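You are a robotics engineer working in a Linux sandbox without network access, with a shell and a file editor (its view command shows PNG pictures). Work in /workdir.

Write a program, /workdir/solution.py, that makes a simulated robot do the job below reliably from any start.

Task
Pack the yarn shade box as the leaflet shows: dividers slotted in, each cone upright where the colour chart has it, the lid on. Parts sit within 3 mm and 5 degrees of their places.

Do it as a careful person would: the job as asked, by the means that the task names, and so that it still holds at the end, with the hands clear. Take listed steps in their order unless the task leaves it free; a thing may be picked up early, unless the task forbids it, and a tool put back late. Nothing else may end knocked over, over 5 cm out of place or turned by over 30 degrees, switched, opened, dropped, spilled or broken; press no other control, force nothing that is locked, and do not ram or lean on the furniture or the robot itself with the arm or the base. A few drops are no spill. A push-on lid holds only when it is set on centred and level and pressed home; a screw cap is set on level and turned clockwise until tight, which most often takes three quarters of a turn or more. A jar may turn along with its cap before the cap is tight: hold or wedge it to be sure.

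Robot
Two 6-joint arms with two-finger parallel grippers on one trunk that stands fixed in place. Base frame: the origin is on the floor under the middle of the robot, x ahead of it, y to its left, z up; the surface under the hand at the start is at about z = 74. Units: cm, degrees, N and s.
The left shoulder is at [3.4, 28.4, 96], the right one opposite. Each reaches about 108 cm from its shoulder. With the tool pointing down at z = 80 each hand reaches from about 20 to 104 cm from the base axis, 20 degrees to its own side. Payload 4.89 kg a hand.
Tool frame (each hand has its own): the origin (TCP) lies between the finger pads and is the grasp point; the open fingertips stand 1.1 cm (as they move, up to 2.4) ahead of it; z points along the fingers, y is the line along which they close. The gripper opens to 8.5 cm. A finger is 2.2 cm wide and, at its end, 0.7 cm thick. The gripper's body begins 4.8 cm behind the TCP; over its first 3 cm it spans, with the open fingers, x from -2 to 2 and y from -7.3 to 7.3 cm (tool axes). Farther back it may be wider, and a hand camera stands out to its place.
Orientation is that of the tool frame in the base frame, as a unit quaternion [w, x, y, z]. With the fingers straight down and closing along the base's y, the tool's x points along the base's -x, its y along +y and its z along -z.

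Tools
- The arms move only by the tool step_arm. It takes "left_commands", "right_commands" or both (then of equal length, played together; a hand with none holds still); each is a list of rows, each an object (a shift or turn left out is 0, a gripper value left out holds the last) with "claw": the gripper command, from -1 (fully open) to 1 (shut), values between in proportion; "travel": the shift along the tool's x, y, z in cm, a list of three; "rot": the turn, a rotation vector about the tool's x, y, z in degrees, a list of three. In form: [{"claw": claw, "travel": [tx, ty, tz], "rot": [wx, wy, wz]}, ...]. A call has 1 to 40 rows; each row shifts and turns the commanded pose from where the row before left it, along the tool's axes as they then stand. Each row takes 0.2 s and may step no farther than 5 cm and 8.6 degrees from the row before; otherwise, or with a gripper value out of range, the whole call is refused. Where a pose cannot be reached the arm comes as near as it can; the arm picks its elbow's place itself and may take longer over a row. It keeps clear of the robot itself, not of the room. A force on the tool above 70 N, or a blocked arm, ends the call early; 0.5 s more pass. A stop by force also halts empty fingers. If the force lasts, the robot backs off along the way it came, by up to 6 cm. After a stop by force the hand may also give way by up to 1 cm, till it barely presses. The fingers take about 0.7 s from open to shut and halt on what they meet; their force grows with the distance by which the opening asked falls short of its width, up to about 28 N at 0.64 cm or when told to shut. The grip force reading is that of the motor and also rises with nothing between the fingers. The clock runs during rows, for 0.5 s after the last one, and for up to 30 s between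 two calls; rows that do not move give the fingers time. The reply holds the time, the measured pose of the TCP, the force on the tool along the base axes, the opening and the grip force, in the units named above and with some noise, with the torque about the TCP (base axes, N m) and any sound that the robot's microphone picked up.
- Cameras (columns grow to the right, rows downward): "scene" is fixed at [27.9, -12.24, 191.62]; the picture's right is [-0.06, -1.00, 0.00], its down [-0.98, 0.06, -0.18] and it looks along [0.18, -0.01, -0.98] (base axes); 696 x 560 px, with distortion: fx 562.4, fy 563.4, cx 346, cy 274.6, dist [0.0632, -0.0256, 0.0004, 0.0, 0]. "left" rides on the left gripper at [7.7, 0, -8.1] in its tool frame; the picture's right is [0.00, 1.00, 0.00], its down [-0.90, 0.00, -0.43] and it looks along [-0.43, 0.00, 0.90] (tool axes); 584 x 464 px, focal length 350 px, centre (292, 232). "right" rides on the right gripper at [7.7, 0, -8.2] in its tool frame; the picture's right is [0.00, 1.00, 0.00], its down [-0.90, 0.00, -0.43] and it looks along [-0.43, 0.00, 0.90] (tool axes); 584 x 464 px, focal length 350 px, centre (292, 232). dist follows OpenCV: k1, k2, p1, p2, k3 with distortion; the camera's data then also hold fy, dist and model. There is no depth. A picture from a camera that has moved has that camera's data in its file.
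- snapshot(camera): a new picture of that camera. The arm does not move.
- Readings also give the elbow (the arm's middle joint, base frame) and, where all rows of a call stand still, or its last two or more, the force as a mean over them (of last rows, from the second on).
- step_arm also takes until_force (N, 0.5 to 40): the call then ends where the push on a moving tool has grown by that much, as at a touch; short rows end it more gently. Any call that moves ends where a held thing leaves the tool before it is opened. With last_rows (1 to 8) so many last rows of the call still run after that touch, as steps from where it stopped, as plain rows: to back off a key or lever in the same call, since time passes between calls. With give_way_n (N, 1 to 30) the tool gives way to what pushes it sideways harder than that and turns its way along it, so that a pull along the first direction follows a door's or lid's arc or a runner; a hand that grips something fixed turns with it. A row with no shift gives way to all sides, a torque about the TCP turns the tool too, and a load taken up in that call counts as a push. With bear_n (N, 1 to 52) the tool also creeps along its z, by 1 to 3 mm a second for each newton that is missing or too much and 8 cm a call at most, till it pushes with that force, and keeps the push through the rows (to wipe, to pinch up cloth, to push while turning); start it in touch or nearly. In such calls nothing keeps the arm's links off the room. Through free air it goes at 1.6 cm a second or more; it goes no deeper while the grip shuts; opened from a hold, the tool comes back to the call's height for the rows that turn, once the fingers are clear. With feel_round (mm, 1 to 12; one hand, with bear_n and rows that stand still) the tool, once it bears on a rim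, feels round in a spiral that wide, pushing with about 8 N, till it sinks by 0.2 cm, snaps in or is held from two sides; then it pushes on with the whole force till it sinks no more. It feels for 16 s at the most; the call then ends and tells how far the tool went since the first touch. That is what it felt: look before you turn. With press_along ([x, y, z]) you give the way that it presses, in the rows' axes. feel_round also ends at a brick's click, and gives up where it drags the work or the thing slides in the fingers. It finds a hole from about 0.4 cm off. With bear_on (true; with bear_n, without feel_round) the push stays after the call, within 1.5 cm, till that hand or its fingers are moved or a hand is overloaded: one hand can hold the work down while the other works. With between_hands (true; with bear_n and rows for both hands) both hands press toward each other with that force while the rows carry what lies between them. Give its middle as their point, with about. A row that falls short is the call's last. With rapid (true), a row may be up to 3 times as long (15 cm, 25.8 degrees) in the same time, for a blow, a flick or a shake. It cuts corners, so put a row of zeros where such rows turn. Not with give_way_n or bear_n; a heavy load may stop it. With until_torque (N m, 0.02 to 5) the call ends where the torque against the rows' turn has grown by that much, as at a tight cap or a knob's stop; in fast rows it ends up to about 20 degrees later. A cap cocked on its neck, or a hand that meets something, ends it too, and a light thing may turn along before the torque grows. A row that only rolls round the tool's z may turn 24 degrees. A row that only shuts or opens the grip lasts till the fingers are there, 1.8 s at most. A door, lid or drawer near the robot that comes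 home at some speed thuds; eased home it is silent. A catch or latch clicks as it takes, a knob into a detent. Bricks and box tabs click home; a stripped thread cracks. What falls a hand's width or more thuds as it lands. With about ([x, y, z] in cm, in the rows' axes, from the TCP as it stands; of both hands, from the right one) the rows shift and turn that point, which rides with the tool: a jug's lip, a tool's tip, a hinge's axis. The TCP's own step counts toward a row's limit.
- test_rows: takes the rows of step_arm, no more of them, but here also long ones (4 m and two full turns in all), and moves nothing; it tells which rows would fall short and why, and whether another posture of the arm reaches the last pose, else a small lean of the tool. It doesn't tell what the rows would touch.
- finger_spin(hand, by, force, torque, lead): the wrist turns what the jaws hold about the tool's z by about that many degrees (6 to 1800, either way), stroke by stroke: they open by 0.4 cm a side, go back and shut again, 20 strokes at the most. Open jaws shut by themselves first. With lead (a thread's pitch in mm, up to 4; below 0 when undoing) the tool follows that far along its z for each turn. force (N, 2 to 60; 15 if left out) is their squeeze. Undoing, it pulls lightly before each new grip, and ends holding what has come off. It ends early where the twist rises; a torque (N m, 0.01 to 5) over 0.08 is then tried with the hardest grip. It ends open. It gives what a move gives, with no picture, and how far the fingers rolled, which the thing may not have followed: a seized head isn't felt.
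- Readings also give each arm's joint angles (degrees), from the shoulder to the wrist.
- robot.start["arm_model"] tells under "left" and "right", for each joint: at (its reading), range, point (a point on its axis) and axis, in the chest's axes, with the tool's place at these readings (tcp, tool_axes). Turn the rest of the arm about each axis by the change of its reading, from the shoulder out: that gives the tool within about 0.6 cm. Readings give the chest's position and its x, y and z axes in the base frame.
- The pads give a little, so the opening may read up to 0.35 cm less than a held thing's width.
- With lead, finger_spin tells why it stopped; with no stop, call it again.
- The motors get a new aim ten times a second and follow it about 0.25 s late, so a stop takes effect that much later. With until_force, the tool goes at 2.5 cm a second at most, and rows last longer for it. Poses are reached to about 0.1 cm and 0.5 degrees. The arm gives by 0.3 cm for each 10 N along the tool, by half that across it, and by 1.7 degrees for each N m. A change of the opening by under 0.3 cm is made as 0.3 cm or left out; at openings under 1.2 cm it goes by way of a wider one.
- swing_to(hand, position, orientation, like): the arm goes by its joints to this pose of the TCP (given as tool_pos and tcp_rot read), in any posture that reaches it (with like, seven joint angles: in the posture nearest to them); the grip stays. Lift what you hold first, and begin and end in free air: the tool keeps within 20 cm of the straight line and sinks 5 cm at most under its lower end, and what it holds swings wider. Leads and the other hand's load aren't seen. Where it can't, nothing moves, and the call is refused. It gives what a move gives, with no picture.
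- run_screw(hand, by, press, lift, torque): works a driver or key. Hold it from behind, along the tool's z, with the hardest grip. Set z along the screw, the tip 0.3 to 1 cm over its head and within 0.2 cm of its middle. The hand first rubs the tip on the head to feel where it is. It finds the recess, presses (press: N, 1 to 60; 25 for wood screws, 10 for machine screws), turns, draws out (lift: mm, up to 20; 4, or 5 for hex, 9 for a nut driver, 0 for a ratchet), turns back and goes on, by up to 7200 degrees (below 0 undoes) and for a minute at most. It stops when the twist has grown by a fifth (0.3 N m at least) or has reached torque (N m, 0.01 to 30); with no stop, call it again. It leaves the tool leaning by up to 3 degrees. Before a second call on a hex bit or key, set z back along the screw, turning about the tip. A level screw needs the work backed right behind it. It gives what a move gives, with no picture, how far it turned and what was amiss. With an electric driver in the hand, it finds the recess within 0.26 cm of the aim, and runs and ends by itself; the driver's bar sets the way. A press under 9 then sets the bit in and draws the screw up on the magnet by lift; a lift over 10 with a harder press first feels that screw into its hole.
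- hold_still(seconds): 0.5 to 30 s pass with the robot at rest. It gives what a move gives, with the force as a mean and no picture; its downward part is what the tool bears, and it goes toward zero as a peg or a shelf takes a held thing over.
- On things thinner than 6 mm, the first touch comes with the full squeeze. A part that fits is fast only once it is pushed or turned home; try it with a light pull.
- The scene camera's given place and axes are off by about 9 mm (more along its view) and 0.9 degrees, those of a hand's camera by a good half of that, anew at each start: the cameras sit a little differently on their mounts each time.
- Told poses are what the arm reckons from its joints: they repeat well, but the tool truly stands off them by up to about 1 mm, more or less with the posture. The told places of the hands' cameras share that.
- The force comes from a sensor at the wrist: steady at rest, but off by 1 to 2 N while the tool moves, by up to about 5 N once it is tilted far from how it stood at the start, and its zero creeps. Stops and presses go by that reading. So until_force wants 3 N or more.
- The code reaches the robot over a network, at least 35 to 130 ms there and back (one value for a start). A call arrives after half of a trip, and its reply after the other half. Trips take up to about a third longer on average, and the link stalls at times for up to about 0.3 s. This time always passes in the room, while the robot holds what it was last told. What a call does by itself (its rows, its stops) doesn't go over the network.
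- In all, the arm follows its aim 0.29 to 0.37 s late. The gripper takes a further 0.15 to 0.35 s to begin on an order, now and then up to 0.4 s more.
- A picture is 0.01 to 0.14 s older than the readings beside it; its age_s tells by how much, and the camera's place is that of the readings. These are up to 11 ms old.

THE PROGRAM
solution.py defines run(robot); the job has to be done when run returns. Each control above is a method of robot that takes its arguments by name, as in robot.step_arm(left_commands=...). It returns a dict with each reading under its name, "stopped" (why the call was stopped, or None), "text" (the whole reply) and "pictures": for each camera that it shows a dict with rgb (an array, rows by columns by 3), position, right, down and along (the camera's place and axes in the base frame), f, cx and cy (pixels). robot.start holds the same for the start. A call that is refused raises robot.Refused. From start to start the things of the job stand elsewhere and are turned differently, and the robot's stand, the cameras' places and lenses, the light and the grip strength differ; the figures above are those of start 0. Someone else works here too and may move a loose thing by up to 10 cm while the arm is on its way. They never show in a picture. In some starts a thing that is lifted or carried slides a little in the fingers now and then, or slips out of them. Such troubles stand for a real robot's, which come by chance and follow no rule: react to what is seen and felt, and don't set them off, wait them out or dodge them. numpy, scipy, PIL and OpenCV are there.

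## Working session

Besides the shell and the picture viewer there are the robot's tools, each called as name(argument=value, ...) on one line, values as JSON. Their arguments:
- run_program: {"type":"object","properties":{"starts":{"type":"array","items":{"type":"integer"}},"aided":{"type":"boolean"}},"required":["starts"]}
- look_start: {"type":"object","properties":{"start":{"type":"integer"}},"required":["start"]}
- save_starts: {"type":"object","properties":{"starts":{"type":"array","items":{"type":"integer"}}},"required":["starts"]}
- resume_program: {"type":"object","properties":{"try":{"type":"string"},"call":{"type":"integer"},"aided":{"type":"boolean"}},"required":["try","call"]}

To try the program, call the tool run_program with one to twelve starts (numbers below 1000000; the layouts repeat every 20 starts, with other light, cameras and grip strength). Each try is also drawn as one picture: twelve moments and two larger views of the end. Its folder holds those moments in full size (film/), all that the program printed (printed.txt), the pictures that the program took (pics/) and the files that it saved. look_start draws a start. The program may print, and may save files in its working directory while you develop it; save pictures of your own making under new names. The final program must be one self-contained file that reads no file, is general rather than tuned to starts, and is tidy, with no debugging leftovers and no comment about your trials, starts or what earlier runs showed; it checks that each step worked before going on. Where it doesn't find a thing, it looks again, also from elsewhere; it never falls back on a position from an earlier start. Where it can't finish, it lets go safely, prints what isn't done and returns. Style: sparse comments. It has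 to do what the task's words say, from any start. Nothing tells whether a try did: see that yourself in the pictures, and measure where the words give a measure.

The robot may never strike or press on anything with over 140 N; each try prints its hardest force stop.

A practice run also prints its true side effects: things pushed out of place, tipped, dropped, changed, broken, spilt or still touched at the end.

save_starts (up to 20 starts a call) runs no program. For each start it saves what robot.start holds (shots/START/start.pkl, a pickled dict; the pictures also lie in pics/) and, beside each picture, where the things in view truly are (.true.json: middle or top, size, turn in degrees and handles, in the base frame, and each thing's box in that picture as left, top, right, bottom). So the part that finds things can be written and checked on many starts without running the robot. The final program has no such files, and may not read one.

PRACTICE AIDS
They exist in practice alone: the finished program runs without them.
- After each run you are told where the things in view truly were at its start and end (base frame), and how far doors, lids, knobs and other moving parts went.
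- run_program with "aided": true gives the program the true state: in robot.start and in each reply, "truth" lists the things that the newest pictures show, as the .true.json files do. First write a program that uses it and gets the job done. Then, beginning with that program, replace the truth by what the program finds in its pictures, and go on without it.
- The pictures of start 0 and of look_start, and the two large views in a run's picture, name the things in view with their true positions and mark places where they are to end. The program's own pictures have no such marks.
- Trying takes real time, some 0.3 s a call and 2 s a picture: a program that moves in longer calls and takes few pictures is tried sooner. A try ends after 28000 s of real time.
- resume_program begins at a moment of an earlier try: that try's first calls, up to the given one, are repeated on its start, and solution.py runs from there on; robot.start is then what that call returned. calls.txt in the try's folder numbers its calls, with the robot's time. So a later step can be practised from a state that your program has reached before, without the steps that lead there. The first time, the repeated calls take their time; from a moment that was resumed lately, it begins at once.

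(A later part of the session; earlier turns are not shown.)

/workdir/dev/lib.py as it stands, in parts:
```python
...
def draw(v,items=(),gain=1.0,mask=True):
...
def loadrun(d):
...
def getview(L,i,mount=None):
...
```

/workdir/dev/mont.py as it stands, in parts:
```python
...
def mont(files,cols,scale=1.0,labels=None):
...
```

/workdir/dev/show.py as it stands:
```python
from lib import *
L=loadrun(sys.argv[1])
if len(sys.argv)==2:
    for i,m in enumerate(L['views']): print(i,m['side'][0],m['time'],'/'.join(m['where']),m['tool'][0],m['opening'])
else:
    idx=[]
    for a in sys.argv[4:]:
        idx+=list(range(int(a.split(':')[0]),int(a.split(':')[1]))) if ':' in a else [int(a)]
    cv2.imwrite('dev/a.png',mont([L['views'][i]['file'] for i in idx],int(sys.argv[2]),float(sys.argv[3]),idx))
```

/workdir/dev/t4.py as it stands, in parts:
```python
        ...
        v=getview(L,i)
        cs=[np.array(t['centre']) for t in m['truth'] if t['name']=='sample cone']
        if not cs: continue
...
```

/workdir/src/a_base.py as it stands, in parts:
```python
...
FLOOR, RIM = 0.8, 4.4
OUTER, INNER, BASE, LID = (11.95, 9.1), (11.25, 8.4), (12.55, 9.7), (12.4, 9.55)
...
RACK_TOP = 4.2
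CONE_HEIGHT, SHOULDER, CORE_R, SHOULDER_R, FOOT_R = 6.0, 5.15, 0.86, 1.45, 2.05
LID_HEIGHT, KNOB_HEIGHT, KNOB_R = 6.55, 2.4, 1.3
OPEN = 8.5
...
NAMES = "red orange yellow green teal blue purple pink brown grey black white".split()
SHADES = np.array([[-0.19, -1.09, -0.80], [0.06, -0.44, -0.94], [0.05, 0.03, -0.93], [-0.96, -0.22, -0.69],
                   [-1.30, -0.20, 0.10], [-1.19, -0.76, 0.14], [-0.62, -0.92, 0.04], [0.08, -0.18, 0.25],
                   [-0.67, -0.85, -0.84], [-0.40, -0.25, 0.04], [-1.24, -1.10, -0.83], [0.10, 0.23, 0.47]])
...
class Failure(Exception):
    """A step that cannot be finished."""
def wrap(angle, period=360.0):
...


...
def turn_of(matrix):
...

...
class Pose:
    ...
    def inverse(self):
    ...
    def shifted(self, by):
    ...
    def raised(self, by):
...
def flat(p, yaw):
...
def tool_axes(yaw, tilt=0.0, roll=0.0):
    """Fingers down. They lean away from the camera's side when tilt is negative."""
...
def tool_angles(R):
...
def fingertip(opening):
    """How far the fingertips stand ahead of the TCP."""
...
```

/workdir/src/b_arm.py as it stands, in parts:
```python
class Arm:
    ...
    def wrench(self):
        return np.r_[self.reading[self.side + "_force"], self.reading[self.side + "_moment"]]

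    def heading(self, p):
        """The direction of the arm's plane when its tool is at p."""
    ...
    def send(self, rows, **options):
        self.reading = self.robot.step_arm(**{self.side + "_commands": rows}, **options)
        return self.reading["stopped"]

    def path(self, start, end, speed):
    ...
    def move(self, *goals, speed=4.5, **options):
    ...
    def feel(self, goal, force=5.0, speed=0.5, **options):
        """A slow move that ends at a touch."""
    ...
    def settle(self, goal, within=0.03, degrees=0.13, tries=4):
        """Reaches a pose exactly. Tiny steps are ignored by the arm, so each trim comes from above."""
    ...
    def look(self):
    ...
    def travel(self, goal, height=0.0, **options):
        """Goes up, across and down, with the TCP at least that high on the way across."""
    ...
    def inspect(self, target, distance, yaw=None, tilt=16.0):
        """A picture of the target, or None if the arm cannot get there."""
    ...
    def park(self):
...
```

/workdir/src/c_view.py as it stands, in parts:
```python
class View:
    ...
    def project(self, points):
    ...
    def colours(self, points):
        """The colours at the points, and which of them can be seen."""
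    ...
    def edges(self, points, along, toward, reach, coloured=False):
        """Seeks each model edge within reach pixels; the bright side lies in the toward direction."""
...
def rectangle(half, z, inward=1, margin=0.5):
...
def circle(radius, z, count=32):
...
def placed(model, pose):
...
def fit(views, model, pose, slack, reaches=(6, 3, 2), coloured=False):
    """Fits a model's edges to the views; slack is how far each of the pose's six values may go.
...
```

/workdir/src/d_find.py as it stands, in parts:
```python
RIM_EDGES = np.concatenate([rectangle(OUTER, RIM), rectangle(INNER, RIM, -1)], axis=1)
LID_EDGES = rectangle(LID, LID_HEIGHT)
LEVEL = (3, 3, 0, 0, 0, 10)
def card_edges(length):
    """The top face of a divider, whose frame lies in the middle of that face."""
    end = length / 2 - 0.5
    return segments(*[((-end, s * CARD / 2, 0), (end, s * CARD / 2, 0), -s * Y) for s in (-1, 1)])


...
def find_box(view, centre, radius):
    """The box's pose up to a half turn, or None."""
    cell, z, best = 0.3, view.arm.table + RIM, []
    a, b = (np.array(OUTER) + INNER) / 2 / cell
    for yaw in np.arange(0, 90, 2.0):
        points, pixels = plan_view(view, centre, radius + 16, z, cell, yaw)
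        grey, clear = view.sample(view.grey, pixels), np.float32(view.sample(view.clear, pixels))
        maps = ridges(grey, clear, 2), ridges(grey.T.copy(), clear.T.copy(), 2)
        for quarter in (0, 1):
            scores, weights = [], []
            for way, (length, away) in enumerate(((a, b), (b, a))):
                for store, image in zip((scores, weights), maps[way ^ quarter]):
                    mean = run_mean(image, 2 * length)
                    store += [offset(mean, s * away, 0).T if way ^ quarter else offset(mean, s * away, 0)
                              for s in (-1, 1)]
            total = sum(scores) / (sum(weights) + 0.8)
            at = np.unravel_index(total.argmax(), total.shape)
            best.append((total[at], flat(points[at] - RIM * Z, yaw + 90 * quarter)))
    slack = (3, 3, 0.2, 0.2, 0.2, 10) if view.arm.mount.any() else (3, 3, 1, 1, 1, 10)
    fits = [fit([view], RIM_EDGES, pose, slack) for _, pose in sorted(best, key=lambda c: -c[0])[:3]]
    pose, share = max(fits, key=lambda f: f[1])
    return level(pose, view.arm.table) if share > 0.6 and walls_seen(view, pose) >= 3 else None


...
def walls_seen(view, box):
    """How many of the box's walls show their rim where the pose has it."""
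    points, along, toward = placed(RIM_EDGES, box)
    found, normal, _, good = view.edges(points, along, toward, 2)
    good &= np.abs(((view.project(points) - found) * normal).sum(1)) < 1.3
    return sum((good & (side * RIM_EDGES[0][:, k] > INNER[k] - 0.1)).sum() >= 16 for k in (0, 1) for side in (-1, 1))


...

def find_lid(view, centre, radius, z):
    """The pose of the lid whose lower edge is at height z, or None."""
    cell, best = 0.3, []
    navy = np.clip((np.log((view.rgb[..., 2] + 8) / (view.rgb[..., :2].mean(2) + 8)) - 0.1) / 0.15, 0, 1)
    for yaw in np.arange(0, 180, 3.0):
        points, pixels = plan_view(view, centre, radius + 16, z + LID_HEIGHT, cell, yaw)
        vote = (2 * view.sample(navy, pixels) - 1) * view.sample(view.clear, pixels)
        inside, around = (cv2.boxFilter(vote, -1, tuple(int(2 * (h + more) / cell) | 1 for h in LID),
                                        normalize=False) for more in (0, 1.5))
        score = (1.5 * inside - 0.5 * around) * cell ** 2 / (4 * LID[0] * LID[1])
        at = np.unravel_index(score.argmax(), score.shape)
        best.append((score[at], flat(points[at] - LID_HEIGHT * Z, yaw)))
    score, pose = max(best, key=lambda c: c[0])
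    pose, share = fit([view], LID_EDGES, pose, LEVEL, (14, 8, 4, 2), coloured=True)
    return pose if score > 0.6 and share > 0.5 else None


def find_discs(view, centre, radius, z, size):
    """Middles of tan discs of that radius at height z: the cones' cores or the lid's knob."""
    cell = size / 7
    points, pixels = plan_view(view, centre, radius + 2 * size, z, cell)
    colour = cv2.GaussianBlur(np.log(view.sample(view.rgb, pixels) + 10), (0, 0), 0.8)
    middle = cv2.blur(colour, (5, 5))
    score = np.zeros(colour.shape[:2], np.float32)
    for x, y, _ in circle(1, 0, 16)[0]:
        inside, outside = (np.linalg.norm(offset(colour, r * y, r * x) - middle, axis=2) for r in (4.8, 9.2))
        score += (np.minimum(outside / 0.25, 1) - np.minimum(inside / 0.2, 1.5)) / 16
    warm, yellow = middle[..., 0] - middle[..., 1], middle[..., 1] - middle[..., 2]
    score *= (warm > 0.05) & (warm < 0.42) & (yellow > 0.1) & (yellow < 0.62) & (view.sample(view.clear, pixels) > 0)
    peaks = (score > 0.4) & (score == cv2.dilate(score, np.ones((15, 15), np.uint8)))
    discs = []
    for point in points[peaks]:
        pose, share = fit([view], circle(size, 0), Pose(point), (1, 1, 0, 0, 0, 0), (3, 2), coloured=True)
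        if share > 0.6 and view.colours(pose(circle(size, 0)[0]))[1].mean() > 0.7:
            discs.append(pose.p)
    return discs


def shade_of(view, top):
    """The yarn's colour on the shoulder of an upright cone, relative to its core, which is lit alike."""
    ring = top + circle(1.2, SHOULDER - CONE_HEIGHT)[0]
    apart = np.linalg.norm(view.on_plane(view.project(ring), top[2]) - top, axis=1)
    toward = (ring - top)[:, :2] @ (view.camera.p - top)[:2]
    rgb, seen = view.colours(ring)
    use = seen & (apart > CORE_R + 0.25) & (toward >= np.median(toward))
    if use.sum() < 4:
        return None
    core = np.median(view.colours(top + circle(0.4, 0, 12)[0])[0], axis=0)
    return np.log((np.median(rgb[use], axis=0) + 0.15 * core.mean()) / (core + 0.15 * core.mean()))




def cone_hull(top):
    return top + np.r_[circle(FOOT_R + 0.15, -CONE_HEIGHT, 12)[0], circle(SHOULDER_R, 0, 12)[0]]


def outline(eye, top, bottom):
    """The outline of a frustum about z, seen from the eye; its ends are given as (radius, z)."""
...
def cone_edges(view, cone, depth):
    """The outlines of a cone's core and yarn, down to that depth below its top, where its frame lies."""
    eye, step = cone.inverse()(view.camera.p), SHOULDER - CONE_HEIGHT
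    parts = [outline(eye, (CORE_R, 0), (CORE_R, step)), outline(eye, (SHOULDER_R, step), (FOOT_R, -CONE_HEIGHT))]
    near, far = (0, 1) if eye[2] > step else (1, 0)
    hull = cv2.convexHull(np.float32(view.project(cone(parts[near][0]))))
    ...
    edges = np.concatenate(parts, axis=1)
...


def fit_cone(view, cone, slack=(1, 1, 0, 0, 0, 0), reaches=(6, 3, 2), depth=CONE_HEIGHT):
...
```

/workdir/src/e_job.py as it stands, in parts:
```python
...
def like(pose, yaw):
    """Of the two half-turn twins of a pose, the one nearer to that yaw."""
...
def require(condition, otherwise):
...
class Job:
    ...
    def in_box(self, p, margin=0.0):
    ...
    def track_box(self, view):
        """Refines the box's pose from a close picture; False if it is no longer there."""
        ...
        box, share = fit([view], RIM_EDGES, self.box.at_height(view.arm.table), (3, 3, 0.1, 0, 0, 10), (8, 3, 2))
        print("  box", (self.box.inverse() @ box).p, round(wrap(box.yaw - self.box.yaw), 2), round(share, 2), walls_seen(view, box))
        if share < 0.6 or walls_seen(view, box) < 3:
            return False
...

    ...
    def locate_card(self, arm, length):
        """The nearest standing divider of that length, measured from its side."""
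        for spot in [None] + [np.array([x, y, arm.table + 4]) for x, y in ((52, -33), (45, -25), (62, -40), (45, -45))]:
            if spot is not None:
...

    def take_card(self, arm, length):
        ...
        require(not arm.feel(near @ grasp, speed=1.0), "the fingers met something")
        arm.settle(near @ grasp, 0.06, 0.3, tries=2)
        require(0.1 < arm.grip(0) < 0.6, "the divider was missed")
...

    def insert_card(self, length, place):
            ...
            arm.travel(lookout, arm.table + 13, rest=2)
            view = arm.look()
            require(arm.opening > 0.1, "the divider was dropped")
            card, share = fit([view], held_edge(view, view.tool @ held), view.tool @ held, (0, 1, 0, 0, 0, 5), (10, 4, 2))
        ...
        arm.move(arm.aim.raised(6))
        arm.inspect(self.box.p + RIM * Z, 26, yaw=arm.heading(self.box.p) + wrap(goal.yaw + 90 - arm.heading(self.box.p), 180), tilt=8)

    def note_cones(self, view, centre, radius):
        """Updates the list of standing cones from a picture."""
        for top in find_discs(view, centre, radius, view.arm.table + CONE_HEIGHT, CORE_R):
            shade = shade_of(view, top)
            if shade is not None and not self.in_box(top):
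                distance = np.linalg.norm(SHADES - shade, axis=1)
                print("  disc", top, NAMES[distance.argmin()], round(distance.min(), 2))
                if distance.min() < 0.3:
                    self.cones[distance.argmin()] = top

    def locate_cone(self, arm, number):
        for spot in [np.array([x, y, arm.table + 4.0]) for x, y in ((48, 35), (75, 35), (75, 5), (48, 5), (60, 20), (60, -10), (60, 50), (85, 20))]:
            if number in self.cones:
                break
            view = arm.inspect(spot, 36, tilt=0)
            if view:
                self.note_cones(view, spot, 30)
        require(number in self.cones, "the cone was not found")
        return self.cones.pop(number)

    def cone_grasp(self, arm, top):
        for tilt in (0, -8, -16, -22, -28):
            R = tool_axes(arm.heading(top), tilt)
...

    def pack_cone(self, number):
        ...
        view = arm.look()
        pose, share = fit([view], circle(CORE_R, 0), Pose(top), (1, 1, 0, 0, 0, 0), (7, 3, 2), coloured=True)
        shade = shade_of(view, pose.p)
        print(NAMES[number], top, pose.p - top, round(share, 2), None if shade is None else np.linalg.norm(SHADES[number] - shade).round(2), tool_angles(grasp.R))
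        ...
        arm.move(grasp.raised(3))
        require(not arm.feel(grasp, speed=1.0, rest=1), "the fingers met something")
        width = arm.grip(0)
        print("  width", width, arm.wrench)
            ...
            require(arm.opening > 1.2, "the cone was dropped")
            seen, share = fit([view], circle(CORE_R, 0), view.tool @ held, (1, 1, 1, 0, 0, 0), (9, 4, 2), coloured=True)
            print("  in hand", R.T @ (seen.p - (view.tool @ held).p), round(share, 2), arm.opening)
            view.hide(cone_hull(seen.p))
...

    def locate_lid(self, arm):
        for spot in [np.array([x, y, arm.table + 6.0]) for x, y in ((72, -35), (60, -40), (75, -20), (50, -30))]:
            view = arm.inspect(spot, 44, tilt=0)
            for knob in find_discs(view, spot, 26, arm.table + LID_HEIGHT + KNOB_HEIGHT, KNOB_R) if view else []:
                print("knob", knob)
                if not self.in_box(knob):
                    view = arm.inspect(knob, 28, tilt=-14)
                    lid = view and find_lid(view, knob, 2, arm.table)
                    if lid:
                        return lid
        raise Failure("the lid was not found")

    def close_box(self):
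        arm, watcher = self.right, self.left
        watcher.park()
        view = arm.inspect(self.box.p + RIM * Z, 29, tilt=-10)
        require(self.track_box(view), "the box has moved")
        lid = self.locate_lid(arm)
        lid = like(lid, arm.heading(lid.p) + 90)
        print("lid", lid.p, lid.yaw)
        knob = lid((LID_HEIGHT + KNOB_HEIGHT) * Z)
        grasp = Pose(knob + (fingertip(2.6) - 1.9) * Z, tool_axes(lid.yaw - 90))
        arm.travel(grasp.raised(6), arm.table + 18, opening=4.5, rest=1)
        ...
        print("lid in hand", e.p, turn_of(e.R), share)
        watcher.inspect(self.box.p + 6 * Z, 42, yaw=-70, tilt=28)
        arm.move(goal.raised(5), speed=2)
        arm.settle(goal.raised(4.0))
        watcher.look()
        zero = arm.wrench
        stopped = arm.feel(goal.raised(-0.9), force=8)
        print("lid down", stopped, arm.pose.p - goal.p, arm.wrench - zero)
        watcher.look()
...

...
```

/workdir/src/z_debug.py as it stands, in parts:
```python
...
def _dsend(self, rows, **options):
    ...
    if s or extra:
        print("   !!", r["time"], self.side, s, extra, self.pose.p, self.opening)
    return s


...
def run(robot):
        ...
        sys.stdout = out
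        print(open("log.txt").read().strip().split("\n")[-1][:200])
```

View /workdir/dev/a.png

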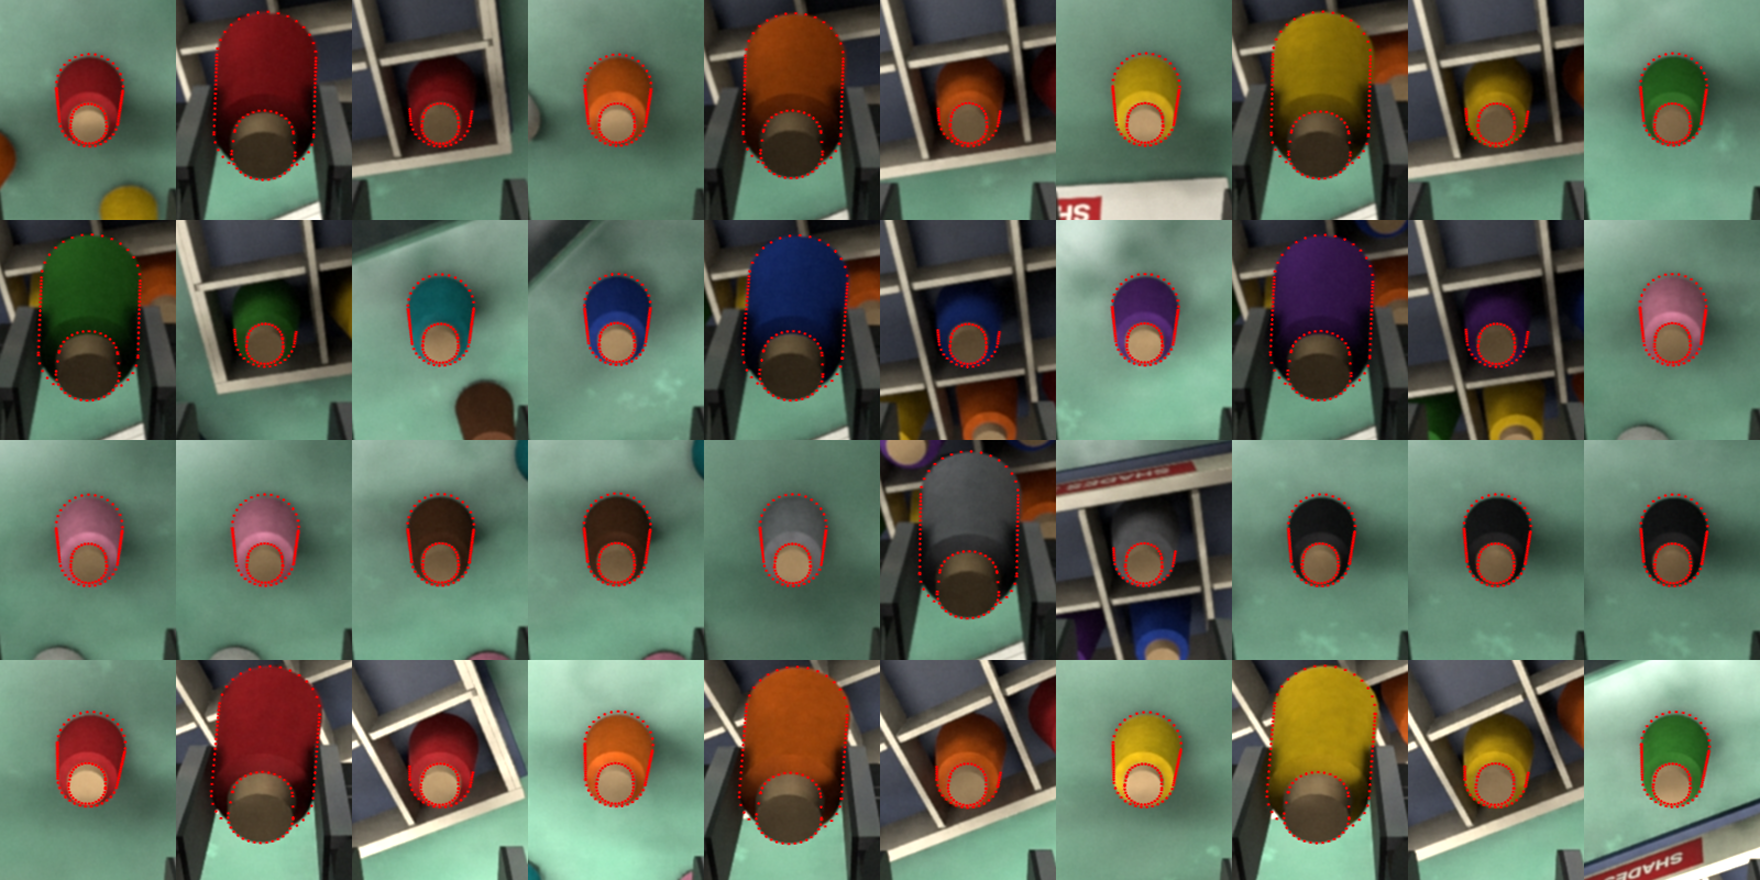

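```bash
cd /workdir && cat > dev/t5.py <<'E'
from lib import *
import lib
obs=[]
for run in sys.argv[1:]:
    L=loadrun(run)
    for i,m in enumerate(L['views']):
        if m['side']!='left' or not m['mount'].any(): continue
        v=getview(L,i)
        for t in m['truth']:
            if t['name']=='sample cone' and t['centre'][2]==77.0:
                top=np.array(t['centre'])+[0,0,3+m['table']-74]
                if np.linalg.norm(top-v.camera.p)<33 and v.colours(top+np.r_[circle(2.2,0)[0],circle(2.3,-6)[0]])[1].all(): obs.append((v,top))
print(len(obs)); obs=obs[::2]
def model(v,cone,P):
    cr,sz,sr,fz,fr,tz=P
    eye=cone.inverse()(v.camera.p)
    parts=[outline(eye,(cr,tz),(cr,sz)),outline(eye,(sr,sz),(fr,fz))]
    hull=cv2.convexHull(np.float32(v.project(cone(parts[0][0]))))
    parts[1]=parts[1][:,[cv2.pointPolygonTest(hull,tuple(p),True)<-2 for p in v.project(cone(parts[1][0]))]]
    return np.concatenate(parts,axis=1)
def score(P):
    tot=[]
    for v,top in obs:
        c=Pose(top); E=model(v,c,P)
        c,sh=fit([v],E,c,(1,1,0,0,0,0),(3,),True)
        f,n,vis,g=v.edges(*placed(E,c),4,True)
        e=((v.project(c(E[0]))-f)*n).sum(1)[g]
        tot.append(np.mean(np.log1p((e/0.5)**2)))
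    return np.mean(tot)
from scipy.optimize import minimize
P=np.array([.86,-.85,1.45,-6,2.05,0])
print(score(P))
r=minimize(lambda d:score(P+d),np.zeros(6),method='Nelder-Mead',options=dict(maxfev=220,initial_simplex=np.r_[np.zeros((1,6)),np.diag([.04,-.1,.05,.4,-.05,.1])]))
print(P+r.x,r.fun)
ims=[]
for v,top in sorted(obs,key=lambda o:-np.linalg.norm((o[1]-o[0].camera.p)[:2])/np.linalg.norm(o[1]-o[0].camera.p)**1.5)[:8]:
    u=v.project(top-3*Z).astype(int)
    im=cv2.copyMakeBorder(draw(v,[],1.4,False),70,70,70,70,0)[u[1]:u[1]+140,u[0]:u[0]+140]; ims.append(im)
cv2.imwrite('dev/a.png',mont(ims,4,3))
E
time python3 dev/t5.py 006_start0 006_start1
```

```text
87
0.9304471968025424
[ 0.924 -0.935  1.426 -5.617  2.045 -0.202] 0.5251456606197982
real	0m35.945s
user	0m35.390s
sys	0m0.390s
```

View /workdir/dev/a.png

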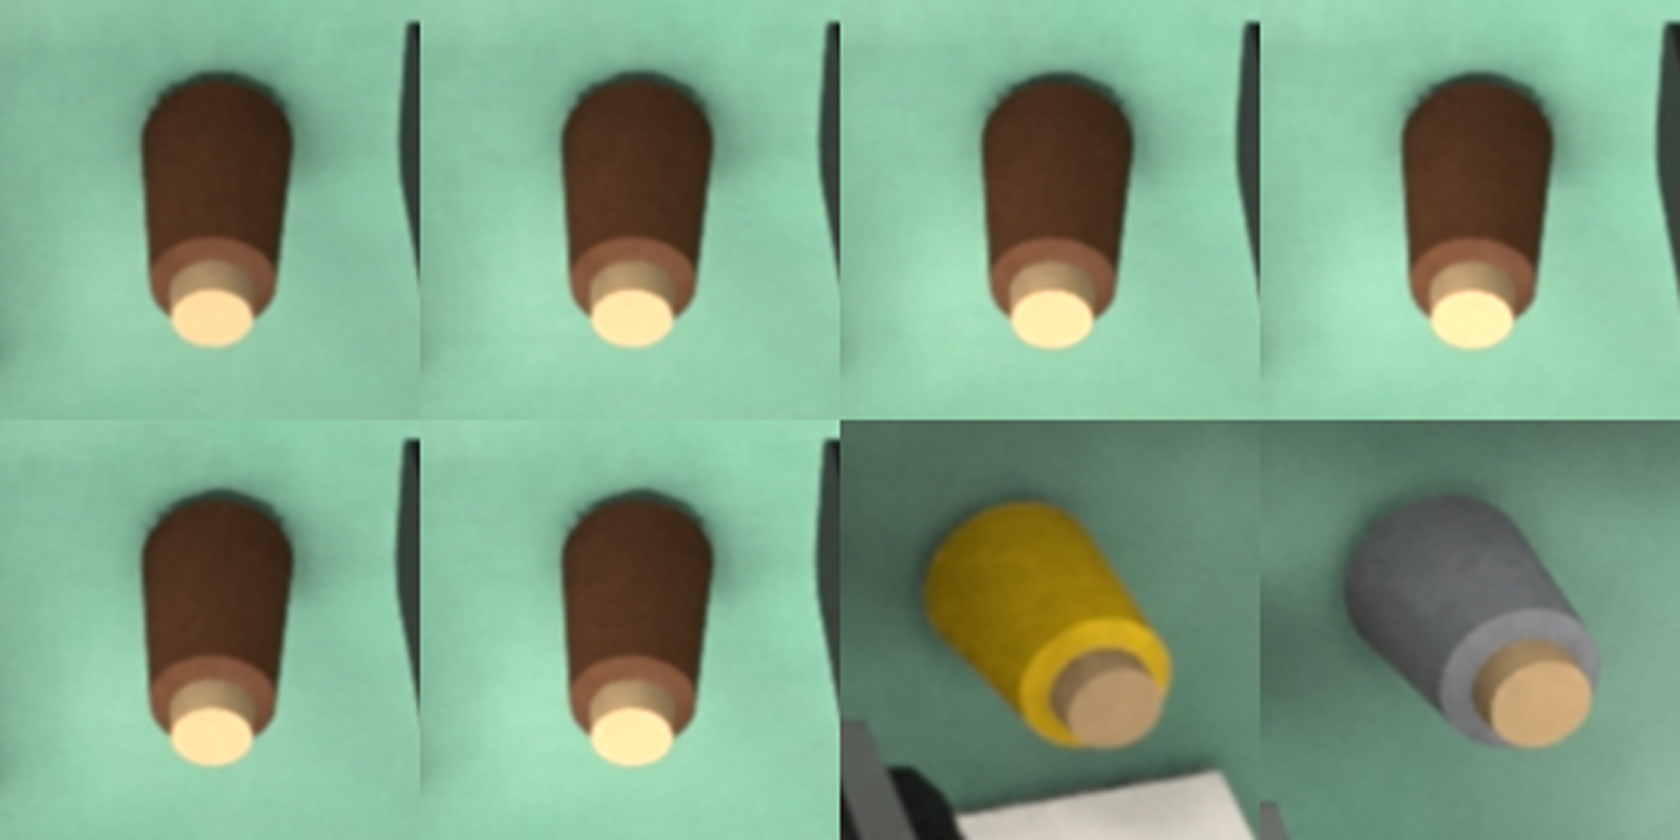

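```bash
cd /workdir && sed -i 's/cr,sz,sr,fz,fr,tz=P/cr,sz,sr,fz,fr,cb=P/; s/outline(eye,(cr,tz),(cr,sz))/outline(eye,(cr,0),(cb,sz))/; s/P=np.array(\[.86,-.85,1.45,-6,2.05,0\])/P=np.array([.88,-.8,1.43,-5.5,2.05,.93])/; s/np.diag(\[.04,-.1,.05,.4,-.05,.1\])/np.diag([.03,-.07,.04,.15,-.04,.04])/; s/obs=obs\[::2\]/pass/' dev/t5.py && python3 dev/t5.py 006_start0 006_start1
```

```text
87
0.5497827168469844
[ 0.886 -0.766  1.409 -5.445  2.03   0.93 ] 0.44725517882699023
```

```bash
cd /workdir && python3 - <<'E'
import sys; sys.path.insert(0,'dev')
from lib import *
for run in ('006_start0','006_start1'):
    L=loadrun(run)
    for i,m in list(enumerate(L['views']))[-10:]:
        print(i,m['side'],m['tool'][0],[(t['name'],t['centre'],t['yaw'],t['tilt'],t['size'],t['foot_top_z']) for t in m['truth'] if t['name'] in('box lid','shade box')])
L=loadrun('006_start0')
for i,m in enumerate(L['views'][:42]):
    print(i,[(t['centre'][:2],t['yaw']) for t in m['truth'] if t['name'] in('strip rack','shade box')],end=' ')
E
python3 dev/show.py 006_start0 3 1 126 127 129 15 25 16
```

```text
125 right [55.92 -7.17 97.64] [('shade box', [59.6, -5.9, 76.2], -112.0, 0, [25.1, 19.4, 4.4], [74.0, 78.4])]
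126 right [ 67.45 -34.48 114.06] [('shade box', [59.6, -5.9, 76.2], -112.0, 0, [25.1, 19.4, 4.4], [74.0, 78.4])]
127 right [ 61.78 -36.98 101.06] [('shade box', [59.6, -5.9, 76.2], -112.0, 0, [25.1, 19.4, 4.4], [74.0, 78.4])]
128 right [ 65.55 -37.66  89.42] [('shade box', [59.6, -5.9, 76.2], -112.0, 0, [25.1, 19.4, 4.4], [74.0, 78.4])]
129 right [ 65.52 -37.59  83.45] [('shade box', [59.6, -5.9, 76.2], -112.0, 0, [25.1, 19.4, 4.4], [74.0, 78.4])]
130 right [59.53 -5.74 92.48] [('shade box', [59.6, -5.9, 76.2], -112.0, 0, [25.1, 19.4, 4.4], [74.0, 78.4])]
131 left [ 56.42   4.35 111.02] [('shade box', [59.6, -5.9, 76.2], -112.0, 0, [25.1, 19.4, 4.4], [74.0, 78.4])]
132 left [ 56.42   4.35 111.02] [('shade box', [59.6, -5.9, 76.2], -112.0, 0, [25.1, 19.4, 4.4], [74.0, 78.4])]
133 left [ 56.42   4.35 111.02] [('shade box', [59.6, -5.9, 76.2], -112.0, 0, [25.1, 19.4, 4.4], [74.0, 78.4])]
134 left [ 56.42   4.35 111.02] [('shade box', [59.6, -5.9, 76.2], -112.0, 0, [25.1, 19.4, 4.4], [74.0, 78.4])]
100 right [64.36  3.63 97.76] [('shade box', [67.7, 5.4, 76.2], -87.0, 0, [25.1, 19.4, 4.4], [74.0, 78.4])]
101 right [ 67.28 -34.7  114.  ] [('shade box', [67.7, 5.4, 76.2], -87.0, 0, [25.1, 19.4, 4.4], [74.0, 78.4])]
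102 right [ 75.66 -24.71 101.07] [('shade box', [67.7, 5.4, 76.2], -87.0, 0, [25.1, 19.4, 4.4], [74.0, 78.4])]
103 right [ 80.34 -24.37  89.52] [('shade box', [67.7, 5.4, 76.2], -87.0, 0, [25.1, 19.4, 4.4], [74.0, 78.4])]
104 right [ 80.34 -24.42  83.51] [('shade box', [67.7, 5.4, 76.2], -87.0, 0, [25.1, 19.4, 4.4], [74.0, 78.4])]
105 right [67.84  5.39 92.7 ] [('shade box', [67.7, 5.4, 76.2], -87.0, 0, [25.1, 19.4, 4.4], [74.0, 78.4])]
106 left [ 62.38  14.98 110.54] [('shade box', [67.7, 5.4, 76.2], -87.0, 0, [25.1, 19.4, 4.4], [74.0, 78.4])]
107 left [ 62.38  14.98 110.54] [('shade box', [67.7, 5.4, 76.2], -87.0, 0, [25.1, 19.4, 4.4], [74.0, 78.4])]
108 left [ 62.38  14.98 110.54] [('shade box', [67.7, 5.4, 76.2], -87.0, 0, [25.1, 19.4, 4.4], [74.0, 78.4])]
109 left [ 62.38  14.98 110.54] [('shade box', [67.7, 5.4, 76.2], -87.0, 0, [25.1, 19.4, 4.4], [74.0, 78.4])]
0 [([59.3, -5.9], -112.0)] 1 [([59.3, -5.9], -112.0)] 2 [([59.3, -5.9], -112.0)] 3 [([59.3, -5.9], -112.0)] 4 [([59.3, -5.9], -112.0)] 5 [([59.3, -5.9], -112.0)] 6 [([59.3, -5.9], -112.0)] 7 [([59.3, -5.9], -112.0)] 8 [([59.3, -5.9], -112.0)] 9 [([59.3, -5.9], -112.0)] 10 [([59.3, -5.9], -112.0)] 11 [([59.3, -5.9], -112.0)] 12 [([59.3, -5.9], -112.0)] 13 [([59.3, -5.9], -112.0)] 14 [([59.3, -5.9], -112.0)] 15 [([59.3, -5.9], -112.0)] 16 [([59.4, -5.9], -112.0)] 17 [([59.4, -5.9], -112.0)] 18 [([59.4, -5.9], -112.0)] 19 [([59.4, -5.9], -112.0)] 20 [([59.5, -5.8], -112.0)] 21 [([59.5, -5.8], -112.0)] 22 [([59.5, -5.8], -112.0)] 23 [([59.5, -5.8], -112.0)] 24 [([59.5, -5.8], -112.0)] 25 [([59.5, -5.8], -112.0)] 26 [([59.5, -5.8], -112.0)] 27 [([59.5, -5.8], -112.0)] 28 [([59.5, -5.8], -112.0)] 29 [([59.5, -5.8], -112.0)] 30 [([59.5, -5.8], -112.0)] 31 [([59.5, -5.8], -112.0)] 32 [([59.5, -5.8], -112.0)] 33 [([59.5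, -5.8], -112.0)] 34 [([59.5, -5.8], -112.0)] 35 [([59.5, -5.8], -112.0)] 36 [([59.5, -5.8], -112.0)] 37 [([59.5, -5.8], -112.0)] 38 [([59.5, -5.8], -112.0)] 39 [([59.5, -5.8], -112.0)] 40 [([59.5, -5.8], -112.0)] 41 [([59.6, -5.9], -112.0)] 
```

View /workdir/dev/a.png

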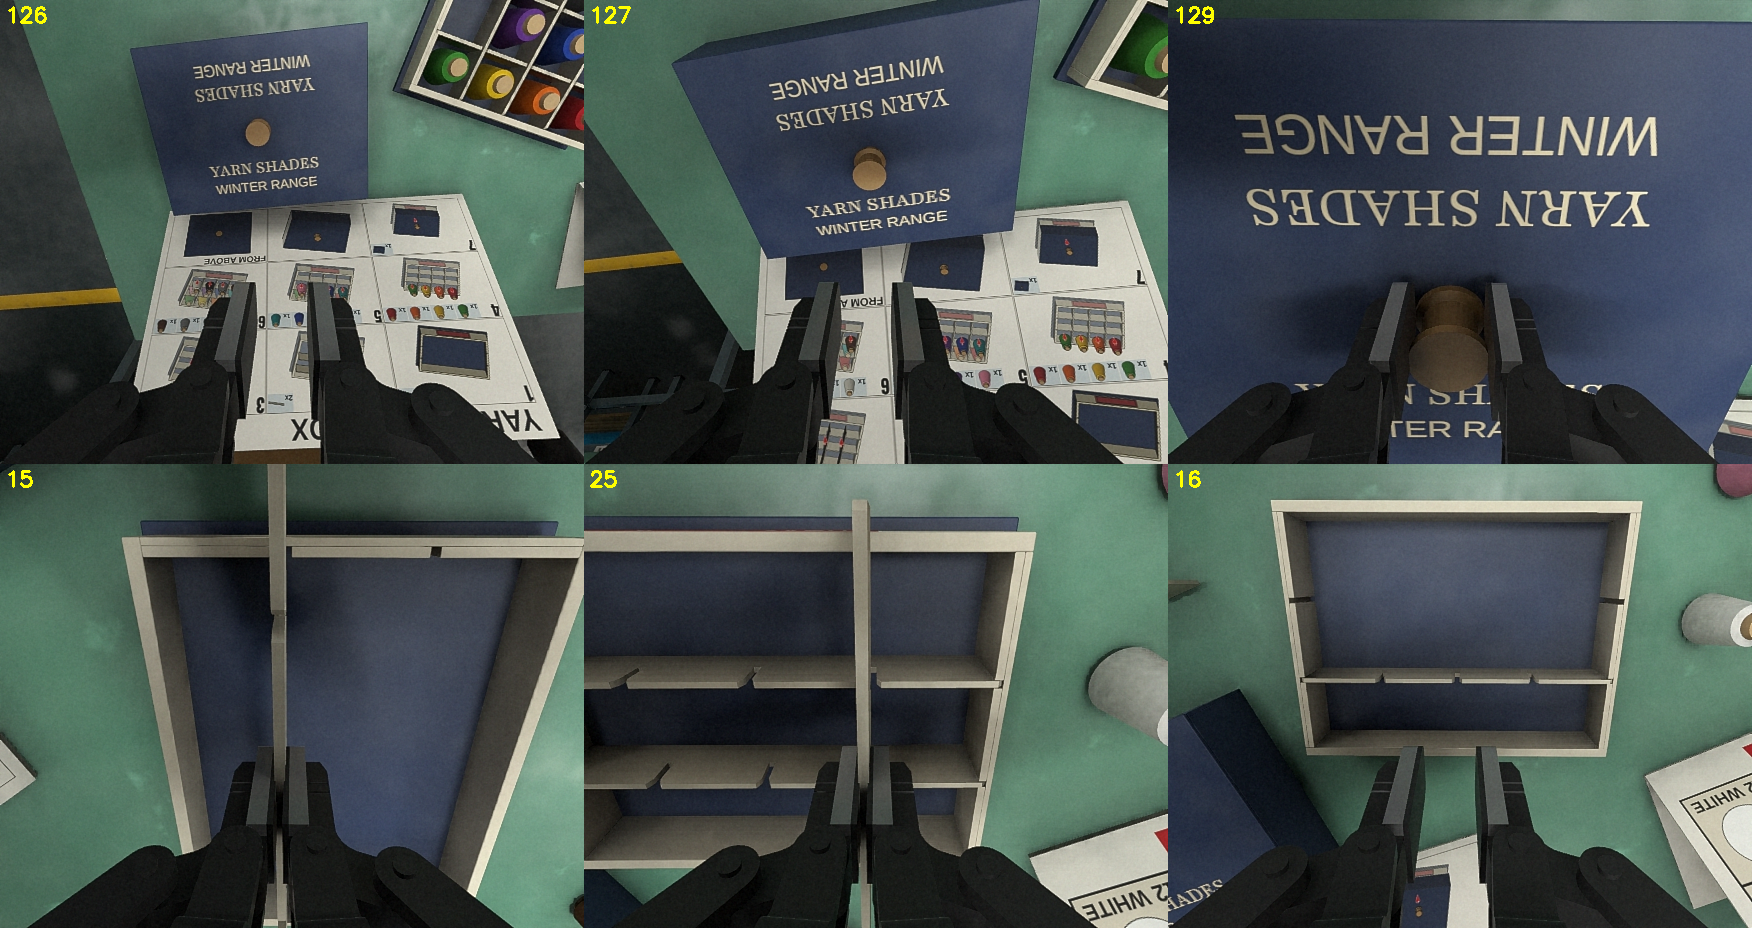

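```bash
cd /workdir && python3 - <<'E'
import re
def sub(p,a,b,n=1):
    s=open(p).read(); assert a in s,(p,a); open(p,'w').write(s.replace(a,b) if n==0 else s.replace(a,b,n))
A,B,C,D,J=['src/'+f for f in ('a_base.py','b_arm.py','c_view.py','d_find.py','e_job.py')]
sub(A,"CONE_HEIGHT, SHOULDER, CORE_R, SHOULDER_R, FOOT_R = 6.0, 5.15, 0.86, 1.45, 2.05",
"CONE_HEIGHT, SHOULDER, HEM = 6.0, 5.22, 0.55\nCORE_R, SHOULDER_R, HEM_R = 0.9, 1.41, 2.03")
sub(D,"(FOOT_R, -CONE_HEIGHT))]","(HEM_R, HEM - CONE_HEIGHT))]")
sub(D,"circle(FOOT_R + 0.15, -CONE_HEIGHT, 12)","circle(HEM_R + 0.15, HEM - CONE_HEIGHT, 12)")
sub(D,"circle(1.2, SHOULDER - CONE_HEIGHT)","circle(1.17, SHOULDER - CONE_HEIGHT)")
sub(B,'''        return self.reading["stopped"]
''','''        short = f"{self.side} hand out of reach" in self.reading["text"]
        return self.reading["stopped"] or ("out of reach" if short else None)
''')
sub(B,'''        return np.r_[self.reading[self.side + "_force"], self.reading[self.side + "_moment"]]''',
'''        force = self.reading.get(self.side + "_mean force", self.reading[self.side + "_force"])
        return np.r_[force, self.reading[self.side + "_moment"]]''')
s=open(D).read()
a=s.index("def find_lid"); b=s.index("def find_discs")
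s=s[:a]+'''def find_lid(view, centre, radius, z):
    """The pose of the level lid whose lower edge is at height z, or None."""
    for knob in find_discs(view, centre, radius, z + KNOB_TOP, KNOB_R):
        poses = [flat(knob - KNOB_TOP * Z, yaw) for yaw in range(0, 180, 2)]
        pose = max(poses, key=lambda pose: view.edges(*placed(LID_EDGES, pose), 2, True)[3].sum())
        pose, share = fit([view], LID_EDGES, pose, LEVEL, (3, 2), coloured=True)
        print("  lid?", knob, pose.p, round(pose.yaw, 1), round(share, 2))
        if share > 0.6:
            return pose
    return None


'''+s[b:]
s=s.replace("LID_EDGES = rectangle(LID, LID_HEIGHT)","LID_EDGES = np.concatenate([rectangle(LID, LID_HEIGHT), circle(KNOB_R, KNOB_TOP)], axis=1)")
s=s.replace('''    """How many of the box's walls show their rim where the pose has it."""''','''    """How many of the box's short and of its long walls show their rim where the pose has it."""''')
s=s.replace('''    return sum((good & (side * RIM_EDGES[0][:, k] > INNER[k] - 0.1)).sum() >= 16 for k in (0, 1) for side in (-1, 1))''',
'''    return [sum((good & (side * RIM_EDGES[0][:, k] > INNER[k] - 0.1)).sum() >= 16 for side in (-1, 1))
            for k in (0, 1)]''')
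s=s.replace("walls_seen(view, pose) >= 3","sum(walls_seen(view, pose)) >= 3")
open(D,'w').write(s)
sub(A,"LID_HEIGHT, KNOB_HEIGHT, KNOB_R = 6.55, 2.4, 1.3","LID_HEIGHT, KNOB_TOP, KNOB_R = 6.55, 8.95, 1.3")
sub(J,"walls_seen(view, box) < 3","min(walls_seen(view, box)) < 1")
sub(J,"round(share, 2), walls_seen(view, box))","round(share, 2), np.array(walls_seen(view, box)))")
s=open(J).read()
a=s.index("    def note_cones"); b=s.index("    def cone_grasp")
s=s[:a]+'''    def note_cones(self, view, centre, radius):
        """Updates the list of standing cones from a picture."""
        for top in find_discs(view, centre, radius, view.arm.table + CONE_HEIGHT, CORE_R):
            cone, share = fit_cone(view, Pose(top), reaches=(3, 2))
            shade = shade_of(view, cone.p)
            if shade is not None and not self.in_box(top):
                distance = np.linalg.norm(SHADES - shade, axis=1)
                print("  disc", cone.p, NAMES[distance.argmin()], round(distance.min(), 2), round(share, 2))
                if distance.min() < 0.25 and share > 0.6:
                    self.cones[distance.argmin()] = cone.p

    def locate_cone(self, arm, number):
        for spot in [np.array([x, y, arm.table + 4.0]) for x, y in ((42, 25), (42, 0), (62, 12), (80, 8), (80, 38), (60, 42), (42, 45), (62, -12))]:
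            if number in self.cones:
                break
            view = arm.inspect(spot, 36, tilt=8)
            if view:
                self.note_cones(view, spot, 30)
        require(number in self.cones, "the cone was not found")
        return self.cones.pop(number)

'''+s[b:]
a=s.index("        view = arm.look()\n        pose, share = fit([view], circle(CORE_R"); b=s.index("        width = arm.grip(0)")
s=s[:a]+'''        pose, share = fit_cone(arm.look(), Pose(top))
        print(NAMES[number], top, pose.p - top, round(share, 2), tool_angles(grasp.R))
        require(share > 0.6, "the cone has moved")
        grasp = grasp.shifted(pose.p - top)
        arm.move(grasp.raised(3))
        require(not arm.feel(grasp, speed=1.0, rest=1), "the fingers met something")
        near, share = fit_cone(arm.look(), pose)
        print("  near", near.p - pose.p, round(share, 2))
        require(share > 0.5, "the cone has moved")
'''+s[b:]
s=s.replace('''seen, share = fit([view], circle(CORE_R, 0), view.tool @ held, (1, 1, 1, 0, 0, 0), (9, 4, 2), coloured=True)
            print("  in hand", R.T @ (seen.p - (view.tool @ held).p), round(share, 2), arm.opening)''','''seen, share = fit_cone(view, view.tool @ held, (1, 1, 1, 8, 8, 0), (12, 6, 3, 2))
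            print("  in hand", R.T @ (seen.p - (view.tool @ held).p), R.T @ turn_of(seen.R @ (view.tool @ held).R.T), round(share, 2), arm.opening)''')
s=s.replace('''pose, share = fit([view], circle(CORE_R, 0), Pose(top), (1, 1, 0, 0, 0, 0), (7, 3, 2), coloured=True)
        print("  placed"''','''pose, share = fit_cone(view, Pose(top), depth=2.4)
        print("  placed"''')
a=s.index("    def locate_lid"); b=s.index("        require(not arm.feel(grasp, speed=1.0, rest=1), \"the fingers met something\")\n        print(\"width\"")
s=s[:a]+'''    def locate_lid(self, arm):
        for spot in [np.array([x, y, arm.table + 6.0]) for x, y in ((72, -35), (60, -40), (75, -20), (50, -30))]:
            view = arm.inspect(spot, 44, tilt=0)
            lid = view and find_lid(view, spot, 26, arm.table)
            if lid:
                return lid
        raise Failure("the lid was not found")

    def close_box(self):
        arm, watcher = self.right, self.left
        watcher.park()
        view = arm.inspect(self.box.p + RIM * Z, 29, tilt=-10)
        require(self.track_box(view), "the box has moved")
        lid = self.locate_lid(arm)
        lid = like(lid, arm.heading(lid.p) + 90)
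        grip = Pose((KNOB_TOP + fingertip(2.6) - 1.9) * Z, tool_axes(-90))
        arm.travel((lid @ grip).raised(7), arm.table + 18, opening=4.5, rest=1)
        near, share = fit([arm.look()], LID_EDGES, lid, LEVEL, (6, 3, 2), coloured=True)
        print("lid", lid.p, lid.yaw, near.p - lid.p, near.yaw - lid.yaw, share)
        require(share > 0.6, "the lid has moved")
        lid, grasp = near, near @ grip
'''+s[b:]
s=s.replace("watcher.inspect(self.box.p + 6 * Z, 42, yaw=-70, tilt=28)","view = watcher.inspect(self.box.p + 6 * Z, 48, yaw=-70, tilt=-28)")
s=s.replace('''        watcher.look()
        watcher.park()''','''        watcher.look()
        watcher.park()
        arm.inspect(self.box.p + 6 * Z, 29)
        arm.park()''')
s=s.replace('''        arm.inspect(self.box.p + RIM * Z, 26, yaw=arm.heading(self.box.p) + wrap(goal.yaw + 90 - arm.heading(self.box.p), 180), tilt=8)''','''        arm.inspect(self.box.p + RIM * Z, 26, yaw=arm.heading(self.box.p) + wrap(goal.yaw + 90 - arm.heading(self.box.p), 180), tilt=-8)''')
s=s.replace("((52, -33), (45, -25), (62, -40), (45, -45))","((48, -33), (58, -28), (38, -33), (55, -45))")
s=s.replace("arm.settle(near @ grasp, 0.06, 0.3, tries=2)","arm.settle(near @ grasp, 0.06, 0.3, tries=1)")
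open(J,'w').write(s)
s=open('src/z_debug.py').read()
s=s.replace('''print("   !!", r["time"], self.side, s, extra, self.pose.p, self.opening)''','''extra = [l for l in extra if "as much as was asked" not in l] + [l for l in r["text"].split("\\n") if "out of reach" in l]
        if extra:
            print("   !!", r["time"], self.side, extra, self.pose.p, self.opening)''')
s=s.replace("    return s\n","    return 'TOUCH' if s and 'as much as was asked' in s else s\n")
s=s.replace('''open("log.txt").read().strip().split("\\n")[-1][:200]''','''open("log.txt").read().count("TROUBLE"), "troubles", "Traceback" in open("log.txt").read()''')
open('src/z_debug.py','w').write(s)
E
./build.sh
```

```text
(no output)
```

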